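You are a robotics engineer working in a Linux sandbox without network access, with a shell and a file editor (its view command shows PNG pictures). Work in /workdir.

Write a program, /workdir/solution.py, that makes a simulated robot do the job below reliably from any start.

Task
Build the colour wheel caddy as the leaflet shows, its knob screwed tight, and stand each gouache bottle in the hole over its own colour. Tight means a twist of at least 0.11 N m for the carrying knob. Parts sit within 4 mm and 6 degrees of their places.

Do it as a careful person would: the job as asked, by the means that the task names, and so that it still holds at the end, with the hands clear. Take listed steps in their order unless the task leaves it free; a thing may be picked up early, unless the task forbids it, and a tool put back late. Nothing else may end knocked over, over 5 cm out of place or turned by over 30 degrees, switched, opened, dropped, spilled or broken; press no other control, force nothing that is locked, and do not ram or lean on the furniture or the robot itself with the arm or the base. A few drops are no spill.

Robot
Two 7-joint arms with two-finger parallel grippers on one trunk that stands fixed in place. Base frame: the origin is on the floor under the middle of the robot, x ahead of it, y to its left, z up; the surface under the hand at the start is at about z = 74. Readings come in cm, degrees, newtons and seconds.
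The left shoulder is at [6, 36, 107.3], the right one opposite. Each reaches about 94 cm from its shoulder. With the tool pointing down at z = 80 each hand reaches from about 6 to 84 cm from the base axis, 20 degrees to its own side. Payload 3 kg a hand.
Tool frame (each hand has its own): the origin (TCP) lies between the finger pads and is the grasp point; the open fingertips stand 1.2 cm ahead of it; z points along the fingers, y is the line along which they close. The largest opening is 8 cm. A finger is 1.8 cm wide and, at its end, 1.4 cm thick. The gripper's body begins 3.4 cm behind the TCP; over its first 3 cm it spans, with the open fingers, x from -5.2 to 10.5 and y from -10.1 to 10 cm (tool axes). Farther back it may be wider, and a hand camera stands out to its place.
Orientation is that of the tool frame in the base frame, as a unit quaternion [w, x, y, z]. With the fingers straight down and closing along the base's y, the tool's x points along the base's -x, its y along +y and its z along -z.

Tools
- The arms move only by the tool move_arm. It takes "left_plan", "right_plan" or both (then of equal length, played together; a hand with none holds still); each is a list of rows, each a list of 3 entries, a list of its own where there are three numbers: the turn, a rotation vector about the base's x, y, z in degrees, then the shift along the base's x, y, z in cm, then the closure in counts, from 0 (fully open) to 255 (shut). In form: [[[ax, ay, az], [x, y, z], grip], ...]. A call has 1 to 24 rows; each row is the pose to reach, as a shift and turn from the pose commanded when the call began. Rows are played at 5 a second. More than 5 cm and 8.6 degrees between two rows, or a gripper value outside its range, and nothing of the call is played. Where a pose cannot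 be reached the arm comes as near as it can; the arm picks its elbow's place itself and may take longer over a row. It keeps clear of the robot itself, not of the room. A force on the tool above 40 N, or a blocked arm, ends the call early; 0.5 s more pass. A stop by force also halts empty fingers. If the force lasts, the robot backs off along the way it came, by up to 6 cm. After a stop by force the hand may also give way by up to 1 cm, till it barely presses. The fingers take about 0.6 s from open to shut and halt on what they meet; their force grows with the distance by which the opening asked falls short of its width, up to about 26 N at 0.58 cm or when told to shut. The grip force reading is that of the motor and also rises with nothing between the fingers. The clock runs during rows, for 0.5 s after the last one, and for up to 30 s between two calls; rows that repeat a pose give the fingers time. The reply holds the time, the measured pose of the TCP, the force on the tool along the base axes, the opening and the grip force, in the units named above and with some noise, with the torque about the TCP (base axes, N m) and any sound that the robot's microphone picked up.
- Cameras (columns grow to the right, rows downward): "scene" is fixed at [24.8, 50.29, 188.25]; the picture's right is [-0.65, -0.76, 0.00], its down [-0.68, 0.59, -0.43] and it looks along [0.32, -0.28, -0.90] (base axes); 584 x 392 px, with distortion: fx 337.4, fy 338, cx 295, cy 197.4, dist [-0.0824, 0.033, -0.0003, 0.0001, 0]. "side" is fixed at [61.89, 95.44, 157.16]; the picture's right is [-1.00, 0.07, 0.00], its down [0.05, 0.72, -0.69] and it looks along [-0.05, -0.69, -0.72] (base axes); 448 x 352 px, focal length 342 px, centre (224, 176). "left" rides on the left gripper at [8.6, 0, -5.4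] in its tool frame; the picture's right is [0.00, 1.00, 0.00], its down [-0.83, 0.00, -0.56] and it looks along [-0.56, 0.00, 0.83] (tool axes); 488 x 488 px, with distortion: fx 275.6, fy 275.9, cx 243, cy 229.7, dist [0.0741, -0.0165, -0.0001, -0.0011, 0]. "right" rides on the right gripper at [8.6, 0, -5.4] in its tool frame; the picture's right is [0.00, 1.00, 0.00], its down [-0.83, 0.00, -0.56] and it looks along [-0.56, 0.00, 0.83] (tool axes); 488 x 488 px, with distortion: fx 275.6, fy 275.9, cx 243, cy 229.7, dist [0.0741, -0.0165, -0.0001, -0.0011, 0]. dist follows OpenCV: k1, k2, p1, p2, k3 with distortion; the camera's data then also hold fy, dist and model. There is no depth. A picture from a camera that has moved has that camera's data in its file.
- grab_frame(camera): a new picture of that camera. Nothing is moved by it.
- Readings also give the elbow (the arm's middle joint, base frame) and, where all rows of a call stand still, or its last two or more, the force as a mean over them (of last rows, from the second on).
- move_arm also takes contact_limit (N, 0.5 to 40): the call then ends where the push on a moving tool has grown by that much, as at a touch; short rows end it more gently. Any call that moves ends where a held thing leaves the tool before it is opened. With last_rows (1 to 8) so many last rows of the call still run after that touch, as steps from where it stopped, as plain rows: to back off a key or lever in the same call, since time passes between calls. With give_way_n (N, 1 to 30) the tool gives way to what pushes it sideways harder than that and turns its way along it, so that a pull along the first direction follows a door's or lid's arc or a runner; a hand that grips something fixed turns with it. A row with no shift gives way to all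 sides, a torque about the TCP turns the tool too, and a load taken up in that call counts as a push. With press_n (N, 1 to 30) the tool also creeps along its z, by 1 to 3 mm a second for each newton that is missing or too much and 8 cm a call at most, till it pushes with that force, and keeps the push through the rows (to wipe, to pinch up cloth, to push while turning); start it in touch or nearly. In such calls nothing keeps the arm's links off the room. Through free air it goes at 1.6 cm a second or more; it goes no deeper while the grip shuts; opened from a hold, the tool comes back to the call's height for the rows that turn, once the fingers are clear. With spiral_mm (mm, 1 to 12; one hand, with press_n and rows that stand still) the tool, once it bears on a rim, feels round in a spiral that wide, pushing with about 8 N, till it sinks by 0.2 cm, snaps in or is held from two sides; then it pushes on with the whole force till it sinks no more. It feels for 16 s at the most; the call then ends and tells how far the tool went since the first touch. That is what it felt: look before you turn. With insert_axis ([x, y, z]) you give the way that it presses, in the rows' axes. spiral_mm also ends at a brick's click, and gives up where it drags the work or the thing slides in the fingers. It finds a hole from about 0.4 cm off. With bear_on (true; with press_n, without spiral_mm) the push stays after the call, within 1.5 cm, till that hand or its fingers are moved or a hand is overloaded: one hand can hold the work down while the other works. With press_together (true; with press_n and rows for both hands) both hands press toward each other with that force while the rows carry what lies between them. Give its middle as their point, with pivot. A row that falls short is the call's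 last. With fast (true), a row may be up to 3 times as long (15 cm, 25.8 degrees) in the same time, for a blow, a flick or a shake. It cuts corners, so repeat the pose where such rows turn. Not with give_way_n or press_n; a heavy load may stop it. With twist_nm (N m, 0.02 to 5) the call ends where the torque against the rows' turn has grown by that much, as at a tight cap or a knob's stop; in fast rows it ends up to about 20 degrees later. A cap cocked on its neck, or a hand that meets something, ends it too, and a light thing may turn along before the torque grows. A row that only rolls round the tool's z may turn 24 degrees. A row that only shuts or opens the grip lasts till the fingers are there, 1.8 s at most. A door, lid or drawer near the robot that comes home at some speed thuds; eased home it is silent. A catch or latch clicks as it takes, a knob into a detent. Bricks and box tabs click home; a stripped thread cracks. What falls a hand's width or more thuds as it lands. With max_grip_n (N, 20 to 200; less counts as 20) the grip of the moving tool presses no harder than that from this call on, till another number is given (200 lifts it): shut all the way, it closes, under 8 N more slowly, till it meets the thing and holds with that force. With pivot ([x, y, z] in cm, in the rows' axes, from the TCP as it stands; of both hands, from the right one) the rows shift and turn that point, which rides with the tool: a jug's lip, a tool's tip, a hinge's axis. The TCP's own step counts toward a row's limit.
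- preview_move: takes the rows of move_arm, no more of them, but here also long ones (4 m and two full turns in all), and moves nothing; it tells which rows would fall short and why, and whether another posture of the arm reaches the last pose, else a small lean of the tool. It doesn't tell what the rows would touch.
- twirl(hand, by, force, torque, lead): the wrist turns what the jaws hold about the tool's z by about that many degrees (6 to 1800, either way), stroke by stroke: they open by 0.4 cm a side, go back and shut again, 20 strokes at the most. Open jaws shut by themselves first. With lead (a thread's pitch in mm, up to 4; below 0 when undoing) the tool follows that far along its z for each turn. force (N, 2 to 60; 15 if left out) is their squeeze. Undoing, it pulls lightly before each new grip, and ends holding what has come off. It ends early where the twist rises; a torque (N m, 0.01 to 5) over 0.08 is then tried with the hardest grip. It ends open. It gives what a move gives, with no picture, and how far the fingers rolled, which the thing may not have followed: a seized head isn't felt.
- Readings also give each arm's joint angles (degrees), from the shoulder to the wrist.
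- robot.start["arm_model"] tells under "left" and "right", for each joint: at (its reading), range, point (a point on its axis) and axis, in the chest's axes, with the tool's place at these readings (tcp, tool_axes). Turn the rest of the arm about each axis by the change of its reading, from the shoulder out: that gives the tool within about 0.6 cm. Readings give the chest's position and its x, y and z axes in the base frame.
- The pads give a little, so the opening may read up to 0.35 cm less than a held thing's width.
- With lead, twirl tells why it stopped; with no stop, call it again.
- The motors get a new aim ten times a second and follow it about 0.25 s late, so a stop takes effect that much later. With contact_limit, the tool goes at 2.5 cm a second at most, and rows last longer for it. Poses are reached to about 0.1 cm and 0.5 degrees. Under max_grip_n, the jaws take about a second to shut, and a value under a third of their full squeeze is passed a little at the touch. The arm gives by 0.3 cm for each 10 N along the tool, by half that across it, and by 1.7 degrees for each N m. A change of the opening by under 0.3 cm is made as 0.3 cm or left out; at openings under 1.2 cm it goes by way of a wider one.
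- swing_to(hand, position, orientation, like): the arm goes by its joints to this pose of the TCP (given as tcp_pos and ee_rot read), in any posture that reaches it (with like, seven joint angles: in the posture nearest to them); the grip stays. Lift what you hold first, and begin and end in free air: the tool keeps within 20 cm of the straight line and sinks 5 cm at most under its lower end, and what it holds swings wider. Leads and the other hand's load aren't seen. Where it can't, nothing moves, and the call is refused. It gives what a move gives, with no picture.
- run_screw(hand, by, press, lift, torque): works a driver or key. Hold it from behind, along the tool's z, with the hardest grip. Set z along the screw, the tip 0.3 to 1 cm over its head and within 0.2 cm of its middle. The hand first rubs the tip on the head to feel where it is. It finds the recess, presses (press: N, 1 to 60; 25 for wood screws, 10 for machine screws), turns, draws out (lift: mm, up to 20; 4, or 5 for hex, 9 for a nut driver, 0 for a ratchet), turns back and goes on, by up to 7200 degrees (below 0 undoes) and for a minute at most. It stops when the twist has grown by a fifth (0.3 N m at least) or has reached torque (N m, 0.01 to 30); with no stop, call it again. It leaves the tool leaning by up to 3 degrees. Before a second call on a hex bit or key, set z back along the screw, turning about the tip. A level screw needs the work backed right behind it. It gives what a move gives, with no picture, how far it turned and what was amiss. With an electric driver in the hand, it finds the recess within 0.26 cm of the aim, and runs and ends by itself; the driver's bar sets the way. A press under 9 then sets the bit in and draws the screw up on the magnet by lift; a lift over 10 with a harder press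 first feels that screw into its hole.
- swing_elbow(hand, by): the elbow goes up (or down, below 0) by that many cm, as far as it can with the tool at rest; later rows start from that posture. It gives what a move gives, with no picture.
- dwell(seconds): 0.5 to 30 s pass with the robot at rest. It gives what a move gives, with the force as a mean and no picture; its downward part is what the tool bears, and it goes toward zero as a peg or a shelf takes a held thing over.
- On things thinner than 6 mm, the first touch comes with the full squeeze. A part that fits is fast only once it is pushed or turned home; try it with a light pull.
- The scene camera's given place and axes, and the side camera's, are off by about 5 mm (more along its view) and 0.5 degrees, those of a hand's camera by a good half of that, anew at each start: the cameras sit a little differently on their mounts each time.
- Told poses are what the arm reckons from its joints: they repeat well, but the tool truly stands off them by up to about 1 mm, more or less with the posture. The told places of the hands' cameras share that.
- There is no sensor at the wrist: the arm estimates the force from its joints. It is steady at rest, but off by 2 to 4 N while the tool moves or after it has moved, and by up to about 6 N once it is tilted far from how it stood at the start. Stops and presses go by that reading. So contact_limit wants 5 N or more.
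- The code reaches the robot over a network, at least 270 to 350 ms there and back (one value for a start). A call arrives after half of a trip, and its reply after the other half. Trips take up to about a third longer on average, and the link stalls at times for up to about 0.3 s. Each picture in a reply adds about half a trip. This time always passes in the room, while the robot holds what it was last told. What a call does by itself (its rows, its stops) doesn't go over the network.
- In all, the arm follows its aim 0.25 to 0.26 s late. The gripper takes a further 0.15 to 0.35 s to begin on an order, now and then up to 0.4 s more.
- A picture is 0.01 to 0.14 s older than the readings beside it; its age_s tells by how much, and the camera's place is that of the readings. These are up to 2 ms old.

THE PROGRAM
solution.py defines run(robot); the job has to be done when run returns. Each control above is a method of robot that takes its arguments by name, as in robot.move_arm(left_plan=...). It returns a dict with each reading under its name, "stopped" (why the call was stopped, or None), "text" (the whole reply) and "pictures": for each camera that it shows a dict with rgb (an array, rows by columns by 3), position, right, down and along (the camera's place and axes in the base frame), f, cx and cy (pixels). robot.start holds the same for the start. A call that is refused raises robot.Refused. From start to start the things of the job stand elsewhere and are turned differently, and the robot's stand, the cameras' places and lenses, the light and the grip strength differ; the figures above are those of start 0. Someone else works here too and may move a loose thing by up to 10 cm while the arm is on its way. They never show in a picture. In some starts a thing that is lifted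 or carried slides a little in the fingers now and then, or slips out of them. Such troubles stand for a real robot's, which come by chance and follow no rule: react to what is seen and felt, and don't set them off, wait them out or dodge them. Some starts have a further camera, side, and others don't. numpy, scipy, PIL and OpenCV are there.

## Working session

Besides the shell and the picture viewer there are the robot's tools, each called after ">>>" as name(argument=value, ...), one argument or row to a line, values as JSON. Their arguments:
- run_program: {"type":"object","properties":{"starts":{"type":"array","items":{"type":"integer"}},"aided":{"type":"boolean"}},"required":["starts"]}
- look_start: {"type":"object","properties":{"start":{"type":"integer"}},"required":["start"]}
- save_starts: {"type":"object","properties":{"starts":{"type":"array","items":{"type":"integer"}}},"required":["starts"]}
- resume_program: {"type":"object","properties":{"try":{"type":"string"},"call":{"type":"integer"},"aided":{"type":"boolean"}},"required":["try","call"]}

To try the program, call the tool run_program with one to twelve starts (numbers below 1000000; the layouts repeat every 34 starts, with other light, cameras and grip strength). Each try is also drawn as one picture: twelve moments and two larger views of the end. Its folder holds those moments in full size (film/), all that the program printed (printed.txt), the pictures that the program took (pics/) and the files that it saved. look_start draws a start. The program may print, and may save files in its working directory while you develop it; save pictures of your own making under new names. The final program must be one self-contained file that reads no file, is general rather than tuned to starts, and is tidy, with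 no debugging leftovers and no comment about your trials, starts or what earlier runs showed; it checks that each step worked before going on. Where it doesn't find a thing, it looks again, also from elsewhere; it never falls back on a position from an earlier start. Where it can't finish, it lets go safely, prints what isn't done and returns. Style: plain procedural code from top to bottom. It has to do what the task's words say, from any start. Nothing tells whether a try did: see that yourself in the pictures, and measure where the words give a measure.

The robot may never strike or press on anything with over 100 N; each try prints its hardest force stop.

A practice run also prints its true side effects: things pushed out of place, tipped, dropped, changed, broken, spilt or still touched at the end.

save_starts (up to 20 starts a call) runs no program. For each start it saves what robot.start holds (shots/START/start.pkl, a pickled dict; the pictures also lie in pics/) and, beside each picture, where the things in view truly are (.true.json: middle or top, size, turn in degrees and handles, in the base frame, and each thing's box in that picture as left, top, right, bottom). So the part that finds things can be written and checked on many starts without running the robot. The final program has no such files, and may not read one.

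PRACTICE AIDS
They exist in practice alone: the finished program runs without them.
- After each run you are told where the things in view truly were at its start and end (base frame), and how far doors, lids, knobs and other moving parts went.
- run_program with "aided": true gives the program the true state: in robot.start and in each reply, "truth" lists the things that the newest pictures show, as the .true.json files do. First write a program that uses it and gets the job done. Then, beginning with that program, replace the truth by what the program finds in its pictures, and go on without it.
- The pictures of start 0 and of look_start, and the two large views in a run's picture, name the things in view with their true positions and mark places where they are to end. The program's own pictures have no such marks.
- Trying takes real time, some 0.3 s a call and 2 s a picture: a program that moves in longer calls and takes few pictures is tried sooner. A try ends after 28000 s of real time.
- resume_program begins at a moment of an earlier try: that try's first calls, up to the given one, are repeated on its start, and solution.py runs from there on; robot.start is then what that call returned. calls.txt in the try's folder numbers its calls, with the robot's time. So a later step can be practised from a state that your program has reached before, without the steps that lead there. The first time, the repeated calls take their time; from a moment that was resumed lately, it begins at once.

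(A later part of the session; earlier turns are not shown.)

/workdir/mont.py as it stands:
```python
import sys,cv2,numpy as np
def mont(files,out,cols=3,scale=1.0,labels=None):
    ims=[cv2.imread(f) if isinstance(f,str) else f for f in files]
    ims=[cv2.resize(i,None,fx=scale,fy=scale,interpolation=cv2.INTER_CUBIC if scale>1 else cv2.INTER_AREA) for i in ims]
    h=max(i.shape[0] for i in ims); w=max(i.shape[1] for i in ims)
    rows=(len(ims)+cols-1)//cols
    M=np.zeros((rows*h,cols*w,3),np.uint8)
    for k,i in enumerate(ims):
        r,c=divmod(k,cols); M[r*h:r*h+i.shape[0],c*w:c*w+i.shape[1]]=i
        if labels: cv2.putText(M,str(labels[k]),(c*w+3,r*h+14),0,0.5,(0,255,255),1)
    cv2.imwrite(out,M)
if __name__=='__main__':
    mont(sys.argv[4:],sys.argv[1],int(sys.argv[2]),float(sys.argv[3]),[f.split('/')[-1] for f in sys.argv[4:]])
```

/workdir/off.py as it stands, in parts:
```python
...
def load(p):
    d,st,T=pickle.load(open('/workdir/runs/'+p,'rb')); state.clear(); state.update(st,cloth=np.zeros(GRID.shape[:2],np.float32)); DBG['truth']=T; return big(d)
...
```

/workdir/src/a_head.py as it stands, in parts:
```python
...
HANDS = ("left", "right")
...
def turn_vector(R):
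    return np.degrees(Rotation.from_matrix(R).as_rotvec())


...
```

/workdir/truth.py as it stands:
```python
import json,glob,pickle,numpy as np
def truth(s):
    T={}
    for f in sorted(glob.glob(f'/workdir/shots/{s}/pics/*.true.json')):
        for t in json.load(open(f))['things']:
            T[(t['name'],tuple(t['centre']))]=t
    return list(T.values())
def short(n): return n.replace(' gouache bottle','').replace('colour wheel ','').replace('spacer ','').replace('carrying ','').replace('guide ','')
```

```bash
cd /workdir && sed -n 1,330p src/f_handle.py
```

```text
# ---------------------------------------------------------------- choosing a grip

def is_upright(thing):
    return tilt(thing) < 28


def grip_width(kind, height):
    radius = [r for a, b, r in STACK[kind] if a <= height][-1]
    return 2 * radius * state["scale"]


def grips(thing):
    """Ways to hold a thing, as (height on its axis, lean of the tool, how far the TCP stays back, slack)."""
    kind = thing["kind"]
    if kind == "plate":
        return [(1.25 + abs(lean) / 70, lean, 0, 1.6) for lean in (0, 8, -8, 15, -15)]
    if kind == "knob" and is_upright(thing):
        return [(KNOB_GRIP, 0, 0, slack) for slack in (1.8, 0.9)]
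    if is_upright(thing):
        heights = {"pillar": (4.2, 4.5), "bottle": (9.0, 9.55)}[kind]
        leans = (0, 10, -10, 20, -20, 30, -30, 42, -42) + (52, -52, 62, -62) * (kind == "bottle")
        return [(h, lean, 0, slack) for h in heights for lean in leans for slack in (1.8, 0.9)]
    if kind == "pillar":
        return [(h, side * lean, polar(1, lean) @ [0.9, 1.08, 0] + 0.22 - 0.75 * state["scale"], slack)
                for h in (2.8, 4.1, 4.6) for side in (1, -1) for slack in (2.0, 0.9) for lean in (44, 48, 55, 65, 69, 75, 90)]
    heights = (2.4, 5.1) if kind == "knob" else (1.3, 2.6) if thing.get("covered") else (1.3, 2.6, 5.9, 8.8)
    return [(h, side * lean, back, slack) for h in heights for side in (1, -1) for lean in (40, 52, 68, 75, 90, 105, 120, 132, 160)
            for back, slack in ((0.1, 2.0), (0.1, 0.9), (0.48, 2.0), (0.48, 0.9), (0.48, SNUG), (0.66, SNUG))]


def holds_on(thing):
    """Pairs of a grip and a spin about the thing's axis."""
    spins = np.arange(0, 360, 15) if abs(tilt(thing) - 90) > 20 else np.add.outer([0, 180], [0, 7, -7, 13, -13, 20, -20, 30, -30]).ravel()
    return [(grip, spin) for grip in grips(thing) for spin in spins]


def tool_poses(thing, holds):
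    height, lean, back, _ = np.array([grip for grip, _ in holds], float).T
    spin, none = np.array([spin for _, spin in holds], float), np.zeros(len(holds))
    R = turn(np.c_[none, none, spin]) @ turn(np.c_[none, lean, none]) @ TOOL_DOWN
    P = state["scale"] * height[:, None] * UP - back[:, None] * unit(flat(R[:, :, 2]))
    return thing["c"] + P @ thing["R"].T, thing["R"] @ R


def hold_costs(hand, thing, holds, things, rise=0):
    P, R = tool_poses(thing, holds)
    widths = np.array([grip_width(thing["kind"], grip[0]) + grip[3] for grip, _ in holds])
    cost = np.full(len(holds), np.inf)
    sensible = (R[:, 2, 2] < -0.2) & (np.abs(R[:, 2, 1]) < 0.55)
    for width in np.unique(widths[sensible]):
        k = sensible & (widths == width)
        cost[k] = pose_costs(hand, P[k], R[k], width, things, rise)
    for place, axes in thing.get("tried", ()):
        cost += 4 * np.exp(-(norm(P - middle(thing) - place) / 2) ** 2 - ((R - axes) ** 2).sum((1, 2)) / 0.2)
    blind = on_grid(state["cloth"], placed(P, R, np.outer([0.5, 0.8, 1.1], CAMERA_AT))).max(1) > state["desk"] + 1.5
    return cost + 6 * np.abs(R[:, 2, 1]) + (2 if is_upright(thing) else 6) * blind


def levelled(thing):
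    """The same lying thing with its own y level."""
    axis = thing["R"][:, 2]
    if thing["kind"] == "plate" or abs(axis[2]) > 0.99:
        return thing
    return dict(thing, R=turn([0, 0, heading(axis)]) @ turn([0, tilt(thing), 0]))


def end_for_end(thing):
    return dict(thing, c=point_on(thing, [0, 0, length(thing["kind"])]), R=thing["R"] @ turn([0, 180, 0]))


def grip_cost(kind, grip, upright):
    height, lean, back, slack = grip
    off_middle = abs(height - 0.55 * length(kind)) * abs(np.sin(np.radians(lean)))
    slant = 0.02 * abs(lean) if upright else 0.01 * abs(abs(lean) - 90)
    shallow = 0.5 * back + 3 * (back > 0.6 and kind != "pillar") + 0.5 * (height > length(kind) - 0.5)
    return 0.25 * off_middle + slant + shallow + 0.8 * (slack < 1) + 0.8 * (slack == SNUG)


def choose_grip(thing, goals, ignored, limit):
    """The best hand and hold that can both take a thing and bring it to one of the goals, or None."""
    rest = others(thing, *ignored)
    strays = solids_of([t for t in rest if "slot" not in t and t["kind"] != "base"])
    goals = [goal for goal in goals if solid_distance(rim_points(goal), strays).min() > 0]
    period = 90 if thing["kind"] == "plate" else 15
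    holds, best = holds_on(thing), None
    senses = [thing, end_for_end(thing)] if thing["kind"] == "pillar" and not is_upright(thing) else [thing]
    for hand, sense in [(h, levelled(s)) for h in HANDS for s in senses]:
        if norm(flat(thing["c"] - shoulder(hand))) > 100:
            continue
        taking = hold_costs(hand, sense, holds, rest, 8) + [grip_cost(thing["kind"], grip, is_upright(thing)) for grip, _ in holds]
        options = {}
        for k in np.argsort(taking)[:np.isfinite(taking).sum()]:
            options.setdefault((holds[k][0][:3], holds[k][1] % period if period == 90 else 0), k)
        for goal in goals if options else []:
            leaving = [((*grip, RELEASE_SLACK), spin + more) for grip, spin in options for more in range(0, 360, period)]
            placing = hold_costs(hand, goal, leaving, rest, 14 if "slot" in goal else 8).reshape(len(options), -1).min(1)
            total = taking[list(options.values())] + placing + 0.4 * (norm(pose(hand)[0] - park_place(hand)) < 2)
            if total.min() < (best["cost"] if best else limit):
                best = dict(cost=total.min(), hand=hand, hold=holds[list(options.values())[total.argmin()]], sense=sense, goal=goal)
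    return best


def free_spots(thing):
    """Level places near the robot where a hand can set a thing down and take it again."""
    wider = 5.5 * (thing["kind"] == "plate")
    points = np.array([[x, y, 0.0] for x in np.arange(38, 57 + 3 * wider, 2) for y in np.arange(-30, 31 + 4 * wider, 2)])
    around = points[:, None] + np.r_[polar(6 + 0.8 * wider, np.arange(12) * 30.0), [[0, 0, 0]]]
    points[:, 2] = ground(points)
    level = (desk_floor(around) == points[:, 2:]).all(1) & (holder_distance(points) > 3 + 1.4 * wider)
    level &= on_grid(state["cloth"], around).max(1) < state["desk"] + 0.5
    room = np.min([cylinder_distance(points + UP, *solid[:4]) for solid in solids_of(others(thing))], axis=0) - wider
    merit = np.where(level, np.minimum(room, 12.5) - 0.08 * norm(points[:, :2] - [46, 0]), -9)
    merit[norm(flat(points - middle(thing))) < 3] -= 3
    spots = []
    for k in np.argsort(-merit):
        if len(spots) < 3 and room[k] > 5.5 and merit[k] > 0 and all(norm(points[k] - s) > 9 for s in spots):
            spots.append(points[k])
    return spots


def stood_at(kind, spot):
    return make(kind, spot - state["scale"] * STACK[kind][0][0] * UP)


def laid_at(kind, spot, yaw, dip=0):
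    """A thing that lies at a spot or, with its top end dipped, is about to."""
    thing = lying(kind, spot, yaw, 9 * (kind == "knob") - dip)
    return dict(thing, c=thing["c"] + (spot[2] - rim_points(thing)[:, 2].min()) * UP)


def plan_for(thing, ignored=(), slots=(), limit=np.inf):
    """The next move for a thing: into one of the slots if it can go there, else to stand or lie in the open."""
    kind, moves, upright = thing["kind"], thing.get("moves", 0), is_upright(thing)
    plans = [choose_grip(thing, [seat(slot) for slot in slots], ignored, limit)] if slots and (upright or kind == "plate") else []

    def cheapest():
        return min((p for p in plans if p), key=lambda p: p["cost"], default=None)

    def consider(goals, detour):
        if not cheapest() or cheapest()["cost"] > detour + 1.5:
            plan = choose_grip(thing, goals, ignored, limit)
            plans.append(plan and dict(plan, cost=plan["cost"] + detour))

    spots = free_spots(thing) if moves < 6 else []
    consider([stood_at(kind, spot) for spot in spots], 4 + 4 * moves * upright)
    if kind != "plate" and not upright:
        consider([laid_at(kind, spot, yaw, 25 * (tilt(thing) > 135)) for spot in spots[:1] for yaw in (0, 180)], 8 + 4 * moves)
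    return cheapest()


# ---------------------------------------------------------------- taking and carrying

def check_surroundings(thing, views):
    """Follow the loose things next to one that is about to be taken."""
    for other in list(state["loose"]):
        old = middle(other)
        if other is not thing and not other.get("faint") and norm(old - middle(thing)) < 20 and in_sight(other, views):
            if not follow(other, views) or norm(middle(other) - old) > 1:
                other["faint"], state["doubt"] = True, old
                raise RuntimeError(f"a {other['kind']} nearby may have moved")


def take(thing, plan):
    hand, hold = plan["hand"], plan["hold"]
    thing.update(c=plan["sense"]["c"], R=plan["sense"]["R"])
    width = grip_width(thing["kind"], hold[0][0])
    by_cloth = on_grid(state["cloth"], point_on(thing, hold[0][0] * UP) + polar(4.5, np.arange(12) * 30.0)).max() > state["desk"] + 0.1
    wide = width + (SNUG if by_cloth and not is_upright(thing) else hold[0][3])
    points, room = hand_points(wide)

    def aim(above=0.0):
        P, R = (a[0] for a in tool_poses(thing, [hold]))
        tips, way = P + points[room < 0.2] @ R.T, UP - R[2, 1] * R[:, 1]
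        return P + (above + max((support(tips) + 0.2 - tips[:, 2]).max(), 0)) * way / way[2], R

    def sight(slack):
        views.append(look(hand))
        gone = refine(thing, views[-1:], others(thing), slack)["score"] < 0.4 * thing["score"] * (len(views) > 1)
        there = not gone and follow(thing, views, slack) or len(views) > 1 and thing.get("covered")
        if not there or norm(aim()[0] - planned) > 1.2:
            raise RuntimeError(f"the {thing['kind']} is not where it was")

    (planned, R), views = aim(), []
    thing["tried"] = [*thing.get("tried", ()), (planned - middle(thing), R)]
    over = max(rim_points(thing)[:, 2].max() + 2.2 - planned[2], 2.5)
    make_way_for(hand)
    widen(hand)
    travel(hand, aim(over)[0] + 6 * UP, R)
    sight(0.8)
    check_surroundings(thing, views)
    state["grip"][hand] = int(255 * (1 - wide / 8))
    free_move(hand, *aim(over), 1.6)
    sight(0.4)
    stopped = move(hand, *aim(), step=0.6, ease=2, contact_limit=9)
    if pose(hand)[0][2] - aim()[0][2] > 0.45:
        move(hand, *aim(over))
        raise RuntimeError(f"the fingers met something by the {thing['kind']} ({stopped})")
    views.append(look(hand))
    again = refine(thing, views, others(thing), 0.25)
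    note("at grip", middle(again) - middle(thing), "%.2f" % again["score"], truth_error(again), "tcp err", pose(hand)[0] - aim()[0])  #D
    thing.update(laid_flat(again if again["score"] > 0.35 else thing))
    shut(hand)
    if not -0.45 < opening(hand) - width < 0.35:
        set_opening(hand, max(wide, opening(hand) + RELEASE_SLACK))
        move(hand, *aim(over))
        raise RuntimeError(f"the grip on the {thing['kind']} missed")
    held = in_tool(thing, views[-1]["P"], views[-1]["R"])
    square = turn_onto(held["R"][:, 2], held["R"][:, 2] * [1, 0, 1])
    gripped = point_on(held, hold[0][0] * UP)
    state["held"] = dict(held, c=gripped * [1, 0, 1] + square @ (held["c"] - gripped), R=square @ held["R"], width=opening(hand),
                         hand=hand, tried=[], asides=0, home=make(thing["kind"], thing["c"], thing["R"]))
    forget(thing)
    view = look(hand)
    state["as seen"] = fit_in_hand(fit_in_hand(state["held"], view), view), view


def lift(hand):
    """Raise what was taken; a lying bottle is first drawn out from under the cloth."""
    P, R = pose(hand)
    thing = in_room(state["held"], P, R)
    under = on_grid(state["cloth"], point_on(thing, np.arange(3, 11)[:, None] * UP)).max() > state["desk"] + 1.5
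    if thing["kind"] == "bottle" and not is_upright(thing) and under:
        points = np.r_[hand_points(opening(hand))[0], rim_points(state["held"])]
        ways = [P + 1.2 * UP + np.linspace(0, 1, 9)[:, None] * (rise * UP - far * unit(flat(thing["R"][:, 2])))
                for far, rise in ((8, 1), (8, 4), (6, 1), (6, 4), (4, 1), (4, 4), (2, 3))]
        for way in ways:
            if solid_distance(placed(way, np.tile(R, (9, 1, 1)), points), solids_of([t for t in all_things() if tilt(t) < 60])).min() > 0.6:
                free_move(hand, way[0], R, 0.6)
                free_move(hand, way[-1], R, 1)
                break
    free_move(hand, pose(hand)[0] + 2 * UP, R, 1)
    free_move(hand, pose(hand)[0] + 4 * UP, R, 2)


def fit_in_hand(seed, view, slack=1.0, reaches=(8, 5, 3, 2, 2)):
    return fit(seed, [dict(view, P=np.zeros(3), R=np.eye(3))], slack * np.array([0.25, 0.15, 0.25]), slack * np.array([1, 3, 1]), reaches)


def sameness(thing, view, old_view):
    """How alike two pictures are within the outline of a thing in the hand, up to 1."""
    mask = np.zeros(view["image"].shape[:2], np.uint8)
    for a, b, r in STACK[thing["kind"]][thing["kind"] == "plate":]:
        rims = point_on(thing, np.concatenate([circle([0, 0, z], r, 16)[0] for z in (a, b)]))
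        cv2.fillConvexPoly(mask, cv2.convexHull(project(view, view["P"] + rims @ view["R"].T).astype(np.int32)), 1)
    mask = cv2.erode(mask * (open_part(view) > 0), np.ones((9, 9))) > 0
    shades = [np.log(10 + v["image"]) for v in (view, old_view)]
    new, old = ((cv2.GaussianBlur(s, (0, 0), 1.2) - cv2.GaussianBlur(s, (0, 0), 2.4))[mask].ravel() for s in shades)
    return new @ old / (norm(new) * norm(old) + 1e-9)


def skin(thing, view):
    """The colours of points all over a thing in the hand, and which of them show."""
    stack, thing = STACK[thing["kind"]][thing["kind"] == "plate":], in_room(thing, view["P"], view["R"])
    rings = [(z, r) for a, b, r in stack for z in np.arange(a + 0.1, b, 0.2)]
    rings += [(z, share * r) for a, b, r in stack for z in (a, b) for share in (0.3, 0.5, 0.7, 0.85)]
    local = np.concatenate([circle([0, 0, z], r, 24)[0] for z, r in rings])
    points, eye = point_on(thing, local), (camera(view)[0] - thing["c"]) @ thing["R"] / state["scale"]
    return np.log(10 + sample(view["image"], project(view, points))), faces(thing["kind"], local, eye) & sees(view, points)


def skin_match(old, new):
    """At about how many points two skins show the same colour."""
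    change = (new[0] - old[0])[new[1] & old[1]]
    return np.exp(-4 * norm(change - np.median(change, axis=0)) ** 2).sum() if len(change) else 0.0


def check_hold(hand):
    """Take a picture, and follow the held thing if it has slid in the fingers since the last one."""
    held, (before, old_view), view = state["held"], state["as seen"], look(hand)

    def change(found):
        return norm(rim_points(found) - rim_points(before)).max()

    def gain(found):
        return fit_in_hand(found, view, 0.01, [2])["score"] - fit_in_hand(found, old_view, 0.01, [2])["score"]

    def match(found):
        return skin_match(skin(before, old_view), skin(found, view))

    def better(found, slides, sides, swings, pivot=(0, 1, 0)):
        axis = before["R"][:, 2]
        fits = [fit_in_hand(dict(before, c=R @ (before["c"] + slide * axis + side * np.cross(axis, [0, 1, 0])), R=R @ before["R"]), view)
                for slide in slides for side in sides for R in turn(np.outer(swings, pivot))]
        fits = [fit_in_hand(t, view) for t in fits if t["score"] > 0.9 * found["score"] and gain(t) > enough]
        fits = [t for t in fits if t["score"] > max(1.12 * found["score"], 0.5) and match(t) > 0.8 * match(found)]
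        return max(fits, key=lambda t: t["score"] * match(t), default=found)

    note("hold", held["kind"], "same %.2f" % sameness(before, view, old_view), truth_error(in_room(held, view["P"], view["R"])))  #D
    if sameness(before, view, old_view) > 0.65:
        state["as seen"] = before, view
        return view
    enough = max(0.6 + 2 * gain(before), 0.1)
    found = better(fit_in_hand(fit_in_hand(before, view), view), np.arange(-2.4, 2.5, 0.4), [0], [0])
    if held["kind"] == "plate" and found["score"] < 0.8 * before["score"]:
        found = better(found, np.arange(-1.2, 0.4, 0.3), [0], np.arange(-30, 31, 3), before["R"][:, 2])
    if change(found) > 0.35 or found["score"] < (0.92 if gain(found) > enough else 0.8) * before["score"]:
        found = better(found, np.arange(-2.1, 2.2, 0.7), [0, -0.5, 0.5], [0, -8, 8, -18, 18, -30, 30, -44, 44, -58, 58])
    note("hold", held["kind"], "SLID" * int(gain(found) > enough), "%.2f" % change(found), middle(found) - middle(before), "turn", turn_vector(found["R"] @ before["R"].T), "score %.2f/%.2f gain %.2f/%.2f" % (found["score"], before["score"], gain(found), gain(before)), truth_error(in_room(held, view["P"], view["R"])))  #D
    if gain(found) > enough:
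        dump("hold", (view, held, before, found, old_view))  #D
        spin = found["R"] @ before["R"].T
        state["held"], state["as seen"] = dict(held, c=found["c"] + spin @ (held["c"] - before["c"]), R=spin @ held["R"]), (found, view)
    return view


def tool_for(hand, goal, R):
    """The tool pose nearest to the axes R that brings the held thing to a goal."""
    held = state["held"]
    R = turn_onto(R @ held["R"][:, 2], goal["R"][:, 2]) @ R
    if held["kind"] == "plate":
        R = turn([0, 0, wrap(heading(goal["R"][:, 0]) - heading(R @ held["R"][:, 0]), 90)]) @ R
    P = goal["c"] - R @ held["c"]
    if not np.isfinite(pose_costs(hand, P[None] + 0.3 * UP, R[None], opening(hand), all_things(), leeway=0.3)[0]):
        raise RuntimeError(f"the {goal['kind']} has shifted too far in the fingers")
    return P, R


def release_costs(hand, goal):
    """The costs, places and axes of the tool poses that bring the held thing to a goal."""
    held = state["held"]
    R = np.array([goal["R"] @ turn([0, 0, spin]) @ held["R"].T for spin in range(0, 360, 90 if held["kind"] == "plate" else 5)])
    P = goal["c"] - R @ held["c"]
    cost = pose_costs(hand, P + 0.1 * UP, R, held["width"] + RELEASE_SLACK - 0.1, all_things(), 14 if "slot" in goal else 8)
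    return cost + 6 * np.abs(R[:, 2, 1]), P, R


def choose_release(hand, goal):
    cost, P, R = release_costs(hand, goal)
    if not np.isfinite(cost.min()):
```

```bash
cd /workdir && sed -n 331,640p src/f_handle.py
```

```text
        raise RuntimeError(f"no way to set the {goal['kind']} down as it is held")
    note("release cost %.2f" % cost.min())  #D
    return P[cost.argmin()], R[cost.argmin()]


def let_go(hand, rise):
    state["held"] = None
    set_opening(hand, opening(hand) + 0.1 + RELEASE_SLACK)
    free_move(hand, pose(hand)[0] + 2.5 * UP, None, 0.9)
    free_move(hand, pose(hand)[0] + (rise - 2.5) * UP)


def press_down(hand, P, R):
    """Lower the tool toward a pose and a little past it, until what it holds bears on something."""
    for _ in range(5):
        before = pose(hand)[0][2]
        target = flat(P) + max(P[2] - 0.7, before - 2.6) * UP
        move(hand, target, R, 0.11, contact_limit=6)
        if before - pose(hand)[0][2] < 0.08:
            break
    return pose(hand)[0][2] - P[2]


def set_down(hand, goal):
    """Stand or lay the held thing on the desk."""
    P, R = choose_release(hand, goal)
    travel(hand, P + 5 * UP, R)
    for height in (3, 0.7):
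        check_hold(hand)
        P, R = tool_for(hand, goal, R)
        move(hand, P + height * UP, R, 0.4, contact_limit=7)
    press_down(hand, P, R)
    note("touch down", pose(hand)[0] - P)  #D
    held = state["held"]
    thing = dict(held, c=goal["c"], R=goal["R"], moves=held.get("moves", 0) + 1, covered=False, faint=False, cramped=False, inspected=False)
    state["loose"].append(thing)
    let_go(hand, 7)
    follow(thing, [look(hand)], 0.8)


def rolling_poses(thing, way):
    """Tool poses that set the fingers' sides behind a lying thing, and how far under its top they reach."""
    centre = point_on(thing, {"pillar": 2.8, "bottle": 3.4, "knob": 3.6}[thing["kind"]] * UP)
    behind, pitch, spin = (a.ravel() for a in np.meshgrid(np.arange(0, 3.3, 0.4), np.arange(-50, 51, 10), [0, 180]))
    R = np.array([tool_axes(heading(way) + s, p) for p, s in zip(pitch, spin)])
    P = centre - behind[:, None] * way + 6 * UP
    points, room = hand_points(ROLLING_WIDTH)
    for _ in range(70):
        tips = placed(P - 0.1 * UP, R, points[room < 0.2])
        P[:, 2] -= 0.1 * (np.minimum(solid_distance(tips, solids_of([thing])), tips[..., 2] - support(tips) - 0.3).min(1) > 0.1)
    return P, R, rim_points(thing)[:, 2].max() - tips[..., 2].min(1)


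def rolling_plan(thing, ignored=()):
    """A way to roll a lying thing toward free room or toward the robot, or None."""
    if thing["kind"] == "plate" or not 60 < tilt(thing) < 120 or thing.get("rolls", 0) > 7:
        return None
    thing.update(levelled(thing))
    rest, best = others(thing, *ignored), dict(cost=np.inf)
    axis = point_on(thing, np.linspace(0, length(thing["kind"]), 5)[:, None] * UP)
    for way in (thing["R"][:, 1], -thing["R"][:, 1]):
        path = axis + np.arange(9)[:, None, None] * way
        gaps = np.minimum(solid_distance(path, solids_of(rest)), 0.6 * leaflet_distance(path)).min(1)
        steps = ground(path[:, :, None] + np.outer([-3.4, 3.4], way)).max((1, 2)) > ground(path).max(1)
        reach = np.min([norm(flat(path[:, 2] - shoulder(h))) for h in HANDS], axis=0)
        cloth = np.maximum(on_grid(state["cloth"], path[:, :, None] + np.outer([-4.2, 4.2], way)) - state["desk"], 0).max(2).min(1)
        merit = 2 * np.minimum(gaps, 4.5) - np.maximum(reach - 80, 0) - 3 * steps - 0.5 * cloth ** 2 - 0.1 * np.arange(9)
        merit[np.minimum.accumulate(gaps) < min(gaps[0], 2) - 0.1] = -np.inf
        P, R, bite = rolling_poses(thing, way)
        for hand, far in product(HANDS, {merit.argmax(), merit[:4].argmax(), merit[:2].argmax()} - {0}):
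            shifts = np.where(bite > 0.8, far + 0.3, min(2 * far, 4))[:, None] * way
            cost = sum(pose_costs(hand, P + k * shifts, R, ROLLING_WIDTH, rest, 5) for k in (0, 0.5, 1)) / 3 - 4 * np.minimum(bite, 1.6) - merit[far]
            cost[bite < -0.35] = np.inf
            if cost.min() < best["cost"]:
                best = dict(cost=cost.min(), hand=hand, P=P[cost.argmin()], R=R[cost.argmin()], shift=shifts[cost.argmin()], bite=bite[cost.argmin()])
    return best if np.isfinite(best["cost"]) else None


def roll_aside(thing, plan):
    note("PLAN roll aside", thing["kind"], thing.get("paint"), middle(thing), {k: v for k, v in plan.items() if k != "R"}, plan["R"][:, 2])  #D
    hand, P, R, on_top = plan["hand"], plan["P"], plan["R"], plan["bite"] < 0.8
    make_way_for(hand)
    travel(hand, P + 4 * UP, R)
    set_opening(hand, ROLLING_WIDTH)
    move(hand, P + UP, R, 0.5, contact_limit=6)
    move(hand, P - 0.6 * on_top * UP, R, 0.1, contact_limit=6)
    if on_top:
        move(hand, pose(hand)[0] - 0.3 * UP, R, 0.1)
    climb = max(ground(middle(thing) + plan["shift"]) - ground(middle(thing)), 0)
    for target in pose(hand)[0] + np.outer([0.5, 1], plan["shift"]) + 0.6 * climb * UP:
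        if move(hand, target, R, 0.15, contact_limit=27 if climb else 18):
            break
    free_move(hand, pose(hand)[0] + 5 * UP, R, 1)
    thing.update(c=thing["c"] + flat(pose(hand)[0] - P) / (1 + on_top), inspected=False, rolls=thing.get("rolls", 0) + 1)


def put_aside(hand):
    """Get the held thing safely onto the desk, in a plainer way each time that fails."""
    held = state["held"]
    held["asides"] += 1
    spots = free_spots(in_room(held, *pose(hand)))
    on_desk = abs(held["home"]["c"][2] - state["desk"]) < 1.5
    goals = [held["home"]] * bool(tilt(held["home"]) < 5 and on_desk) + [stood_at(held["kind"], spot) for spot in spots]
    goals += [laid_at(held["kind"], spot, yaw) for spot in spots for yaw in (0, 180) if held["kind"] != "plate"]
    for goal in goals[held["asides"] - 1:] * (held["asides"] < 3):
        if np.isfinite(release_costs(hand, goal)[0].min()):
            return set_down(hand, goal)
    P, R = pose(hand)
    for spot in spots[:held["asides"] < 4]:
        thing = in_room(held, P, R)
        travel(hand, P + spot - flat(middle(thing)) + (9 - rim_points(thing)[:, 2].min()) * UP, R)
    lower_and_let_go(hand)


def lower_and_let_go(hand):
    move(hand, flat(pose(hand)[0]) + state["desk"] * UP, step=0.4, contact_limit=6)
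    let_go(hand, 7)


# ---------------------------------------------------------------- fitting the parts

def aim_for(hand, slot, R):
    """The tool pose that seats the held part, measured anew in one picture."""
    view = check_hold(hand)
    if not measure_caddy([view], [in_room(state["held"], view["P"], view["R"])]):
        raise RuntimeError("the caddy is not where it was")
    goal = seat(slot)
    if slot in HUE:
        hole = point_on(state["plate"], polar(BOTTLE_RING, 45 * list(HUE).index(slot)))
        goal["c"] = goal["c"] + 0.5 * flat(hole - goal["c"])
    return tool_for(hand, goal, R)


def feel_in(hand, P, R, depth, doubt):
    """Lower the held part to a tool pose; where it meets a rim and has not slid, try the likeliest place that is still untried."""
    places = 0.1 * patch(-3, 3.1, -3, 3.1)
    odds = 1 / (1 + (norm(places) / doubt) ** 2) ** 2
    target, held = P, state["held"]
    for _ in range(9):
        short = press_down(hand, target, R)
        note("feel", target - P, "at", pose(hand)[0] - P, "tool", flat(pose(hand)[0] - P) @ unit(np.c_[np.cross(R[:, 1], UP), R[:, 1]].T).T, state["reading"][hand + "_wrist_force"])  #D
        if short < depth:
            return True
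        check_hold(hand)
        if norm(state["held"]["c"] - held["c"]) > 0.25:
            part = in_room(state["held"], *pose(hand))
            return part["c"][2] - in_room(held, P, R)["c"][2] < depth and tilt(part) < 2
        odds *= ramp(norm(places - flat(pose(hand)[0] - P)), 0.2 * doubt, 0.9 * doubt) + 0.05
        odds *= 0.4 + 0.6 * ramp(norm(places - flat(target - P)), 0, 0.08)
        target = P + places[odds.argmax()]
        for height in (0.6, 0.3):
            move(hand, target + (short + height) * UP, R, 0.3)
    return False


def roll(hand, angle, step, **options):
    """Turn the tool clockwise on the spot; tells how far it went."""
    count, before = int(np.ceil(abs(angle) / step)), heading(pose(hand)[1][:, 0])
    rows = [[[0, 0, -angle * k / count], [0, 0, 0], state["grip"][hand]] for k in range(1, count + 1)]
    stopped = rows and command("move_arm", **{hand + "_plan": rows}, **options)["stopped"]
    return (before - heading(pose(hand)[1][:, 0]) + 20) % 360 - 20 if stopped else angle


def wrist_room(hand, way):
    """How far the wrist can still turn clockwise (1) or back (-1), in whole facets of the knob."""
    model = state["arms"][hand]
    way *= np.sign(np.dot(model["axis"][6], model["tool_axes"][2]))
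    room = way * (model["range"][6][int(way > 0)] - state["reading"][hand + "_joint angles"][6])
    return np.clip(45 * ((room - 10) // 45), 0, 270)


def screw_stroke(hand):
    """Turn the gripped knob on, pressing so that the base cannot turn along; true once it is tight, as two slow turns confirm."""
    stroke = wrist_room(hand, 1)
    turned = roll(hand, stroke, 11.25, press_n=10, twist_nm=KNOB_TWIST)
    tight = bool(turned < stroke - 18) and all(roll(hand, more, 2, press_n=14, twist_nm=KNOB_TWIST) < 0.8 * more for more in (20, 10))
    note("stroke", stroke, turned, tight, brief("knob", "base"))  #D
    state["screwing"] = hand, heading(pose(hand)[1][:, 1]) - heading(state["base"]["R"][:, 1])
    return tight


def grip_knob(wind_back):
    """Take the knob on the caddy by the same facets as before; tells with which hand."""
    hand, width = state["screwing"][0], grip_width("knob", KNOB_GRIP)

    def grip_pose():
        yaw = heading(state["base"]["R"][:, 0]) + state["screwing"][1]
        now = heading(pose(hand)[1][:, 1]) - 90
        return point_on(seat("knob"), (KNOB_GRIP + 0.2) * UP), tool_axes(now + wrap(yaw - now, 45))

    make_way_for(hand)
    if norm(flat(pose(hand)[0] - grip_pose()[0])) > 1:
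        travel(hand, grip_pose()[0] + 6 * UP, tool_axes(heading(state["base"]["c"] - shoulder(hand))))
    set_opening(hand, width + 1.3)
    roll(hand, -wrist_room(hand, -1) * wind_back, 22.5)
    if not measure_caddy([look(hand)]):
        raise RuntimeError("the caddy is not where it was")
    P, R = grip_pose()
    for rise in (0.3, 0):
        free_move(hand, P + rise * UP, R, 1)
    shut(hand)
    if opening(hand) < width - 0.8:
        state["built"].remove("knob")
        let_go(hand, 6)
        raise RuntimeError("the knob is not on the caddy")
    return hand


def tighten():
    """Screw the knob down stroke by stroke."""
    for _ in range(12):
        hand = grip_knob(True)
        state["tight"] = screw_stroke(hand)
        if state["tight"]:
            break
    let_go(hand, 6)
    if not state["tight"]:
        raise RuntimeError("the knob is not tight yet")


def grip_rod(shift):
    """Take the base by the top of its rod, in a way that also serves after a shift; tells with which hand."""
    R = np.array([tool_axes(yaw, pitch) for yaw in range(0, 360, 15) for pitch in (0, 15, -15)])
    P = np.tile(point_on(state["base"], ROD_GRIP * UP), (len(R), 1))
    costs = {h: pose_costs(h, P, R, 2.4, all_things(), 7) + pose_costs(h, P + shift, R, 2.4, state["loose"], 7) for h in HANDS}
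    hand = min(HANDS, key=lambda h: costs[h].min())
    if not np.isfinite(costs[hand].min()):
        raise RuntimeError("there is no way to take the base")
    R = R[costs[hand].argmin()]
    make_way_for(hand)
    travel(hand, P[0] + 6 * UP, R)
    set_opening(hand, 2.4)
    if not measure_caddy([look(hand)]):
        raise RuntimeError("the caddy is not where it was")
    for rise in (1.5, 0):
        move(hand, point_on(state["base"], (ROD_GRIP + rise) * UP), R, 0.6, contact_limit=9)
    shut(hand)
    if opening(hand) < 0.25:
        let_go(hand, 6)
        raise RuntimeError("the grip on the base's rod missed")
    return hand


def easier_place():
    """The nearest free place on the board where a hand gets at all of the caddy's holes and at what lies cramped beside it."""
    here, radius = state["base"]["c"], 11.4 * state["scale"]
    places = here + 5 * patch(-2, 2.1, -2, 2.1)
    ways = here + np.linspace(0.2, 1, 5)[:, None, None] * (places - here) - UP
    solids = solids_of([t for t in state["loose"] if not t.get("cramped")])
    free = solid_distance(ways[:, :, None] + polar(radius, np.arange(36) * 10.0), solids).min((0, 2)) > 1.2
    free &= (np.ptp(ground(places[:, None] + polar(radius, np.arange(8) * 45.0)), axis=1) == 0) & (holder_distance(places) > radius + 0.5)
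    too_far = np.min([norm(flat(places - shoulder(h))) for h in HANDS], axis=0) - EASY_REACH
    faults = [too_far + 1, 16 - leaflet_distance(places)] + [t["cramped"] - norm(flat(places - middle(t))) for t in state["loose"] if t.get("cramped")]
    cost = norm(places - here) + 3 * np.maximum(np.max(faults, axis=0), 0)
    return places[np.where(free | (norm(places - here) < 0.1), cost, np.inf).argmin()]


def carry_caddy(place):
    """Raise the caddy just off the board by its knob or rod, and set it down at a place nearby."""
    state["carries"] += 1
    hand = grip_knob(False) if state["tight"] else grip_rod(flat(place - state["base"]["c"]))
    state.setdefault("caddy home", state["base"]["c"])
    (P, R), shift = pose(hand), flat(place - state["base"]["c"])
    for target, step in ((P + 0.7 * UP, 0.25), (P + shift + 0.7 * UP, 0.6)):
        if move(hand, target, R, step):
            break
    move(hand, flat(pose(hand)[0]) + P[2] * UP, R, 0.15, contact_limit=20)
    state["base"] = dict(state["base"], c=state["base"]["c"] + flat(pose(hand)[0] - P))
    note("carried", shift, pose(hand)[0] - P)  #D
    let_go(hand, 6)
    check_caddy()


def put_in(hand, slot):
    """Bring the held part over its place in the caddy, lower it home and let go while it bears there."""
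    rim, depth = {"pillar": (PEG, 0.3), "plate": (length("base") - PILLAR_BODY, 0.3), "knob": (1.2, 0.92 * state["scale"]),
                  "bottle": (POCKET_DEPTH + PILLAR_BODY + PLATE_THICK, 0.3)}[kind_of(slot)]
    rim *= state["scale"]
    P, R = choose_release(hand, seat(slot))
    travel(hand, P + (rim + 4) * UP, R)
    for doubt in (0.1, 0.15):
        P, R = aim_for(hand, slot, R)
        for height in (2.2, 1.2):
            move(hand, P + (rim + height) * UP, R, 0.3 * height, contact_limit=8)
        P, R = aim_for(hand, slot, R)
        for height in (0.75, 0.4):
            move(hand, P + (rim + height) * UP, R, 0.25, contact_limit=8)
        if feel_in(hand, P, R, depth, doubt):
            break
        move(hand, flat(pose(hand)[0]) + (P[2] + rim + 3) * UP, R, 0.5)
    else:
        raise RuntimeError(f"the {kind_of(slot)} does not go in")
    if slot == "knob":
        screw_stroke(hand)
    state["built"].append(slot)
    let_go(hand, 6)
    views = [look(hand)]
    free_move(hand, pose(hand)[0] + 6 * UP)
    views.append(look(hand))
    if not (measure_caddy(views) and check_seat(slot, views)):
        raise RuntimeError(f"the {kind_of(slot)} does not sit in its place")
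```

>>> save_starts(
  starts=[244,241,243,245,246,248,250,251,252,254,255,256,236,230,231,232,233,234,235,237],
)

```text
shots/244: start.pkl, pics/000_scene.true.json, pics/000_right.true.json, pics/000_left.true.json, pics/000_side.true.json
shots/241: start.pkl, pics/000_scene.true.json, pics/000_right.true.json, pics/000_left.true.json, pics/000_side.true.json
shots/243: start.pkl, pics/000_scene.true.json, pics/000_right.true.json, pics/000_left.true.json, pics/000_side.true.json
shots/245: start.pkl, pics/000_scene.true.json, pics/000_right.true.json, pics/000_left.true.json, pics/000_side.true.json
shots/246: start.pkl, pics/000_scene.true.json, pics/000_right.true.json, pics/000_left.true.json, pics/000_side.true.json
shots/248: start.pkl, pics/000_scene.true.json, pics/000_right.true.json, pics/000_left.true.json, pics/000_side.true.json
shots/250: start.pkl, pics/000_scene.true.json, pics/000_right.true.json, pics/000_left.true.json, pics/000_side.true.json
shots/251: start.pkl, pics/000_scene.true.json, pics/000_right.true.json, pics/000_left.true.json, pics/000_side.true.json
shots/252: start.pkl, pics/000_scene.true.json, pics/000_right.true.json, pics/000_left.true.json, pics/000_side.true.json
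shots/254: start.pkl, pics/000_scene.true.json, pics/000_right.true.json, pics/000_left.true.json, pics/000_side.true.json
shots/255: start.pkl, pics/000_scene.true.json, pics/000_right.true.json, pics/000_left.true.json, pics/000_side.true.json
shots/256: start.pkl, pics/000_scene.true.json, pics/000_right.true.json, pics/000_left.true.json, pics/000_side.true.json
shots/236: start.pkl, pics/000_scene.true.json, pics/000_right.true.json, pics/000_left.true.json, pics/000_side.true.json
shots/230: start.pkl, pics/000_scene.true.json, pics/000_right.true.json, pics/000_left.true.json, pics/000_side.true.json
shots/231: start.pkl, pics/000_scene.true.json, pics/000_right.true.json, pics/000_left.true.json, pics/000_side.true.json
shots/232: start.pkl, pics/000_scene.true.json, pics/000_right.true.json, pics/000_left.true.json, pics/000_side.true.json
shots/233: start.pkl, pics/000_scene.true.json, pics/000_right.true.json, pics/000_left.true.json, pics/000_side.true.json
shots/234: start.pkl, pics/000_scene.true.json, pics/000_right.true.json, pics/000_left.true.json, pics/000_side.true.json
shots/235: start.pkl, pics/000_scene.true.json, pics/000_right.true.json, pics/000_left.true.json, pics/000_side.true.json
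shots/237: start.pkl, pics/000_scene.true.json, pics/000_right.true.json, pics/000_left.true.json, pics/000_side.true.json
```

```bash
cd /workdir && cat > t75.py <<'E'
from off import *
np.set_printoptions(precision=2)
AX=np.array([[0,1,0],[-0.8269,0,-0.5624],[-0.5624,0,0.8269]])
for f in sorted(glob.glob('shots/*/start.pkl'),key=lambda f:int(f.split('/')[1])):
    s=pickle.load(open(f,'rb')); o=[]
    for h in HANDS:
        w,x,y,z=s[h+'_ee_rot']; R=Rotation.from_quat([x,y,z,w]).as_matrix(); j=s['pictures'][h]
        axes=np.array([j['right'],j['down'],j['along']]); Rv=Rotation.from_matrix(axes.T@AX).as_matrix()
        o+=[(np.array(j['position'])-s[h+'_tcp_pos'])@R,turn_vector(R.T@Rv)]
    print(f.split('/')[1],*o,s['pictures']['left']['rgb'].shape,round(s['pictures']['left']['f']))
E
python3 t75.py
```

```text
0 [ 8.58  0.03 -5.44] [-0.06  0.    0.06] [ 8.59 -0.06 -5.49] [-0.08  0.05 -0.04] (488, 488, 3) 276
1 [ 8.63  0.02 -5.43] [-0.03  0.03  0.07] [ 8.61 -0.05 -5.48] [-0.1  -0.07  0.07] (488, 488, 3) 276
2 [ 8.56  0.   -5.41] [-0.03 -0.11 -0.03] [ 8.6  -0.03 -5.48] [-0.06 -0.08 -0.  ] (488, 488, 3) 276
3 [ 8.59 -0.02 -5.44] [-0.01  0.01 -0.02] [ 8.6  -0.02 -5.47] [ 0.02 -0.04 -0.01] (488, 488, 3) 276
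4 [ 8.59 -0.01 -5.48] [-0.02 -0.02  0.01] [ 8.58 -0.03 -5.47] [-0.07  0.04  0.06] (488, 488, 3) 276
5 [ 8.59 -0.01 -5.44] [0.05 0.05 0.02] [ 8.59 -0.03 -5.48] [-0.    0.05  0.02] (488, 488, 3) 276
6 [ 8.58  0.   -5.45] [ 0.1   0.05 -0.04] [ 8.63 -0.07 -5.47] [0.1  0.03 0.01] (488, 488, 3) 276
7 [ 8.57 -0.   -5.46] [ 0.11  0.03 -0.03] [ 8.61 -0.   -5.49] [ 0.05  0.04 -0.01] (488, 488, 3) 276
8 [ 8.57  0.04 -5.45] [-0.    0.    0.04] [ 8.59 -0.06 -5.47] [ 0.   -0.03 -0.03] (488, 488, 3) 276
9 [ 8.56  0.03 -5.42] [ 0.02  0.03 -0.1 ] [ 8.6  -0.03 -5.49] [ 0.04  0.05 -0.09] (488, 488, 3) 276
10 [ 8.56  0.01 -5.44] [-0.03 -0.04 -0.08] [ 8.59 -0.04 -5.49] [-0.   -0.03 -0.02] (488, 488, 3) 276
11 [ 8.57  0.   -5.44] [ 0.13 -0.02 -0.05] [ 8.62 -0.04 -5.46] [ 0.14 -0.04 -0.02] (488, 488, 3) 276
12 [ 8.56 -0.03 -5.43] [ 0.01  0.05 -0.15] [ 8.58 -0.03 -5.51] [ 0.01  0.1  -0.07] (488, 488, 3) 276
13 [ 8.56  0.02 -5.45] [ 0.07 -0.01  0.07] [ 8.59 -0.02 -5.49] [0.13 0.02 0.04] (488, 488, 3) 276
14 [ 8.55  0.01 -5.42] [ 0.05 -0.06  0.06] [ 8.6  -0.04 -5.49] [0.04 0.02 0.11] (488, 488, 3) 276
15 [ 8.57  0.01 -5.46] [0.08 0.01 0.07] [ 8.59 -0.03 -5.47] [ 0.02 -0.03  0.04] (488, 488, 3) 276
16 [ 8.59  0.02 -5.43] [ 0.03 -0.07 -0.05] [ 8.6  -0.05 -5.52] [ 0.04 -0.06 -0.13] (488, 488, 3) 276
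17 [ 8.56  0.01 -5.44] [ 0.02 -0.03 -0.02] [ 8.62 -0.03 -5.45] [ 0.01 -0.09 -0.01] (488, 488, 3) 276
18 [ 8.57  0.02 -5.45] [ 0.08  0.03 -0.06] [ 8.63 -0.06 -5.47] [ 0.07 -0.01 -0.1 ] (488, 488, 3) 276
19 [ 8.56  0.   -5.46] [0.06 0.12 0.04] [ 8.61 -0.05 -5.47] [0.06 0.11 0.02] (488, 488, 3) 276
20 [ 8.58 -0.01 -5.43] [-0.01 -0.07 -0.08] [ 8.59 -0.02 -5.47] [-0.   -0.06  0.03] (488, 488, 3) 276
21 [ 8.59  0.03 -5.45] [-0.03 -0.01 -0.02] [ 8.62 -0.05 -5.49] [-0.06 -0.   -0.04] (488, 488, 3) 276
22 [ 8.58  0.02 -5.43] [-0.01 -0.01  0.01] [ 8.61 -0.01 -5.46] [-0.02 -0.    0.08] (488, 488, 3) 276
23 [ 8.58 -0.01 -5.48] [ 0.   -0.04 -0.01] [ 8.6  -0.04 -5.47] [-0.01 -0.02 -0.03] (488, 488, 3) 276
24 [ 8.54 -0.01 -5.44] [ 0.06 -0.06  0.04] [ 8.64 -0.04 -5.49] [ 0.04 -0.05 -0.04] (488, 488, 3) 276
25 [ 8.57  0.   -5.43] [-0.11  0.02 -0.07] [ 8.6  -0.04 -5.47] [-0.1   0.04 -0.03] (488, 488, 3) 276
26 [ 8.56  0.01 -5.45] [ 0.03 -0.02  0.06] [ 8.62 -0.02 -5.48] [ 0.02 -0.    0.03] (488, 488, 3) 276
27 [ 8.56  0.04 -5.45] [-0.03 -0.04  0.1 ] [ 8.61 -0.02 -5.5 ] [-0.06 -0.04  0.04] (488, 488, 3) 276
28 [ 8.6   0.01 -5.43] [ 0.01 -0.07  0.06] [ 8.59 -0.03 -5.45] [-0.   -0.13  0.05] (488, 488, 3) 276
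29 [ 8.6   0.01 -5.46] [ 0.14 -0.01 -0.05] [ 8.61 -0.04 -5.5 ] [ 0.1  -0.01 -0.05] (488, 488, 3) 276
30 [ 8.58  0.   -5.39] [-0.05 -0.05 -0.05] [ 8.61 -0.02 -5.43] [-0.09 -0.07  0.01] (488, 488, 3) 276
31 [ 8.59  0.04 -5.45] [-0.03 -0.06  0.01] [ 8.6  -0.05 -5.47] [-0.01  0.01 -0.07] (488, 488, 3) 276
32 [ 8.57  0.02 -5.46] [0.01 0.09 0.02] [ 8.61 -0.03 -5.51] [ 0.06  0.1  -0.04] (488, 488, 3) 276
33 [ 8.59  0.02 -5.45] [0.04 0.03 0.06] [ 8.62 -0.06 -5.47] [ 0.02 -0.02 -0.02] (488, 488, 3) 276
230 [ 8.58  0.02 -5.45] [0.05 0.02 0.07] [ 8.6  -0.02 -5.5 ] [0.1  0.05 0.  ] (488, 488, 3) 276
231 [ 8.59  0.03 -5.44] [-0.01 -0.03 -0.04] [ 8.59  0.   -5.45] [ 0.03  0.   -0.08] (488, 488, 3) 276
232 [ 8.58  0.02 -5.42] [-0.01 -0.02  0.05] [ 8.61 -0.04 -5.49] [-0.03  0.02  0.02] (488, 488, 3) 276
233 [ 8.58 -0.01 -5.44] [-0.01 -0.03 -0.03] [ 8.62 -0.03 -5.49] [ 0.04 -0.05 -0.09] (488, 488, 3) 276
234 [ 8.58 -0.03 -5.45] [-0.04  0.08  0.02] [ 8.62 -0.02 -5.48] [ 0.03  0.11 -0.01] (488, 488, 3) 276
235 [ 8.56  0.02 -5.43] [-0.04 -0.06  0.01] [ 8.59 -0.03 -5.48] [-0.08 -0.01 -0.01] (488, 488, 3) 276
236 [ 8.59  0.02 -5.41] [-0.02 -0.   -0.07] [ 8.59 -0.03 -5.45] [-0.03  0.02 -0.08] (488, 488, 3) 276
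237 [ 8.6   0.   -5.48] [ 0.02 -0.03 -0.02] [ 8.61 -0.01 -5.46] [-0.   -0.02  0.04] (488, 488, 3) 276
241 [ 8.56  0.02 -5.44] [ 0.07 -0.03 -0.09] [ 8.61 -0.03 -5.49] [ 0.07 -0.04 -0.09] (488, 488, 3) 276
242 [ 8.58  0.01 -5.45] [-0.05  0.06  0.08] [ 8.68 -0.02 -5.4 ] [-0.05  0.02  0.08] (488, 488, 3) 276
243 [ 8.56 -0.   -5.45] [ 0.05 -0.07  0.  ] [ 8.59 -0.03 -5.45] [ 0.04 -0.06 -0.09] (488, 488, 3) 276
244 [ 8.37  0.03 -5.18] [0.01 0.03 0.01] [ 8.6  -0.02 -5.46] [-0.01  0.03  0.02] (488, 488, 3) 276
245 [ 8.59  0.06 -5.44] [0.16 0.13 0.05] [ 8.59 -0.02 -5.47] [0.11 0.08 0.02] (488, 488, 3) 276
246 [ 8.59 -0.02 -5.43] [-0.01  0.08 -0.11] [ 8.6   0.   -5.49] [-0.02  0.12 -0.09] (488, 488, 3) 276
248 [ 8.59  0.01 -5.43] [ 0.02 -0.   -0.07] [ 8.61 -0.   -5.44] [0.01 0.06 0.04] (488, 488, 3) 276
250 [ 8.57  0.   -5.44] [-0.07  0.09  0.11] [ 8.61 -0.03 -5.46] [-0.05  0.    0.04] (488, 488, 3) 276
251 [ 8.55  0.02 -5.47] [0.01 0.02 0.03] [ 8.61 -0.02 -5.48] [ 0.02  0.01 -0.06] (488, 488, 3) 276
252 [ 8.55 -0.01 -5.46] [-0.07  0.05 -0.08] [ 8.62  0.01 -5.43] [-0.02  0.05 -0.04] (488, 488, 3) 276
254 [ 8.57  0.03 -5.46] [ 0.03 -0.03 -0.08] [ 8.59 -0.02 -5.49] [ 0.02 -0.11 -0.05] (488, 488, 3) 276
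255 [ 8.58  0.01 -5.44] [-0.07  0.03  0.02] [ 8.58 -0.05 -5.47] [-0.08 -0.01 -0.06] (488, 488, 3) 276
256 [ 8.6  -0.01 -5.42] [ 0.02 -0.    0.02] [ 8.61 -0.04 -5.48] [0.01 0.   0.05] (488, 488, 3) 276
```

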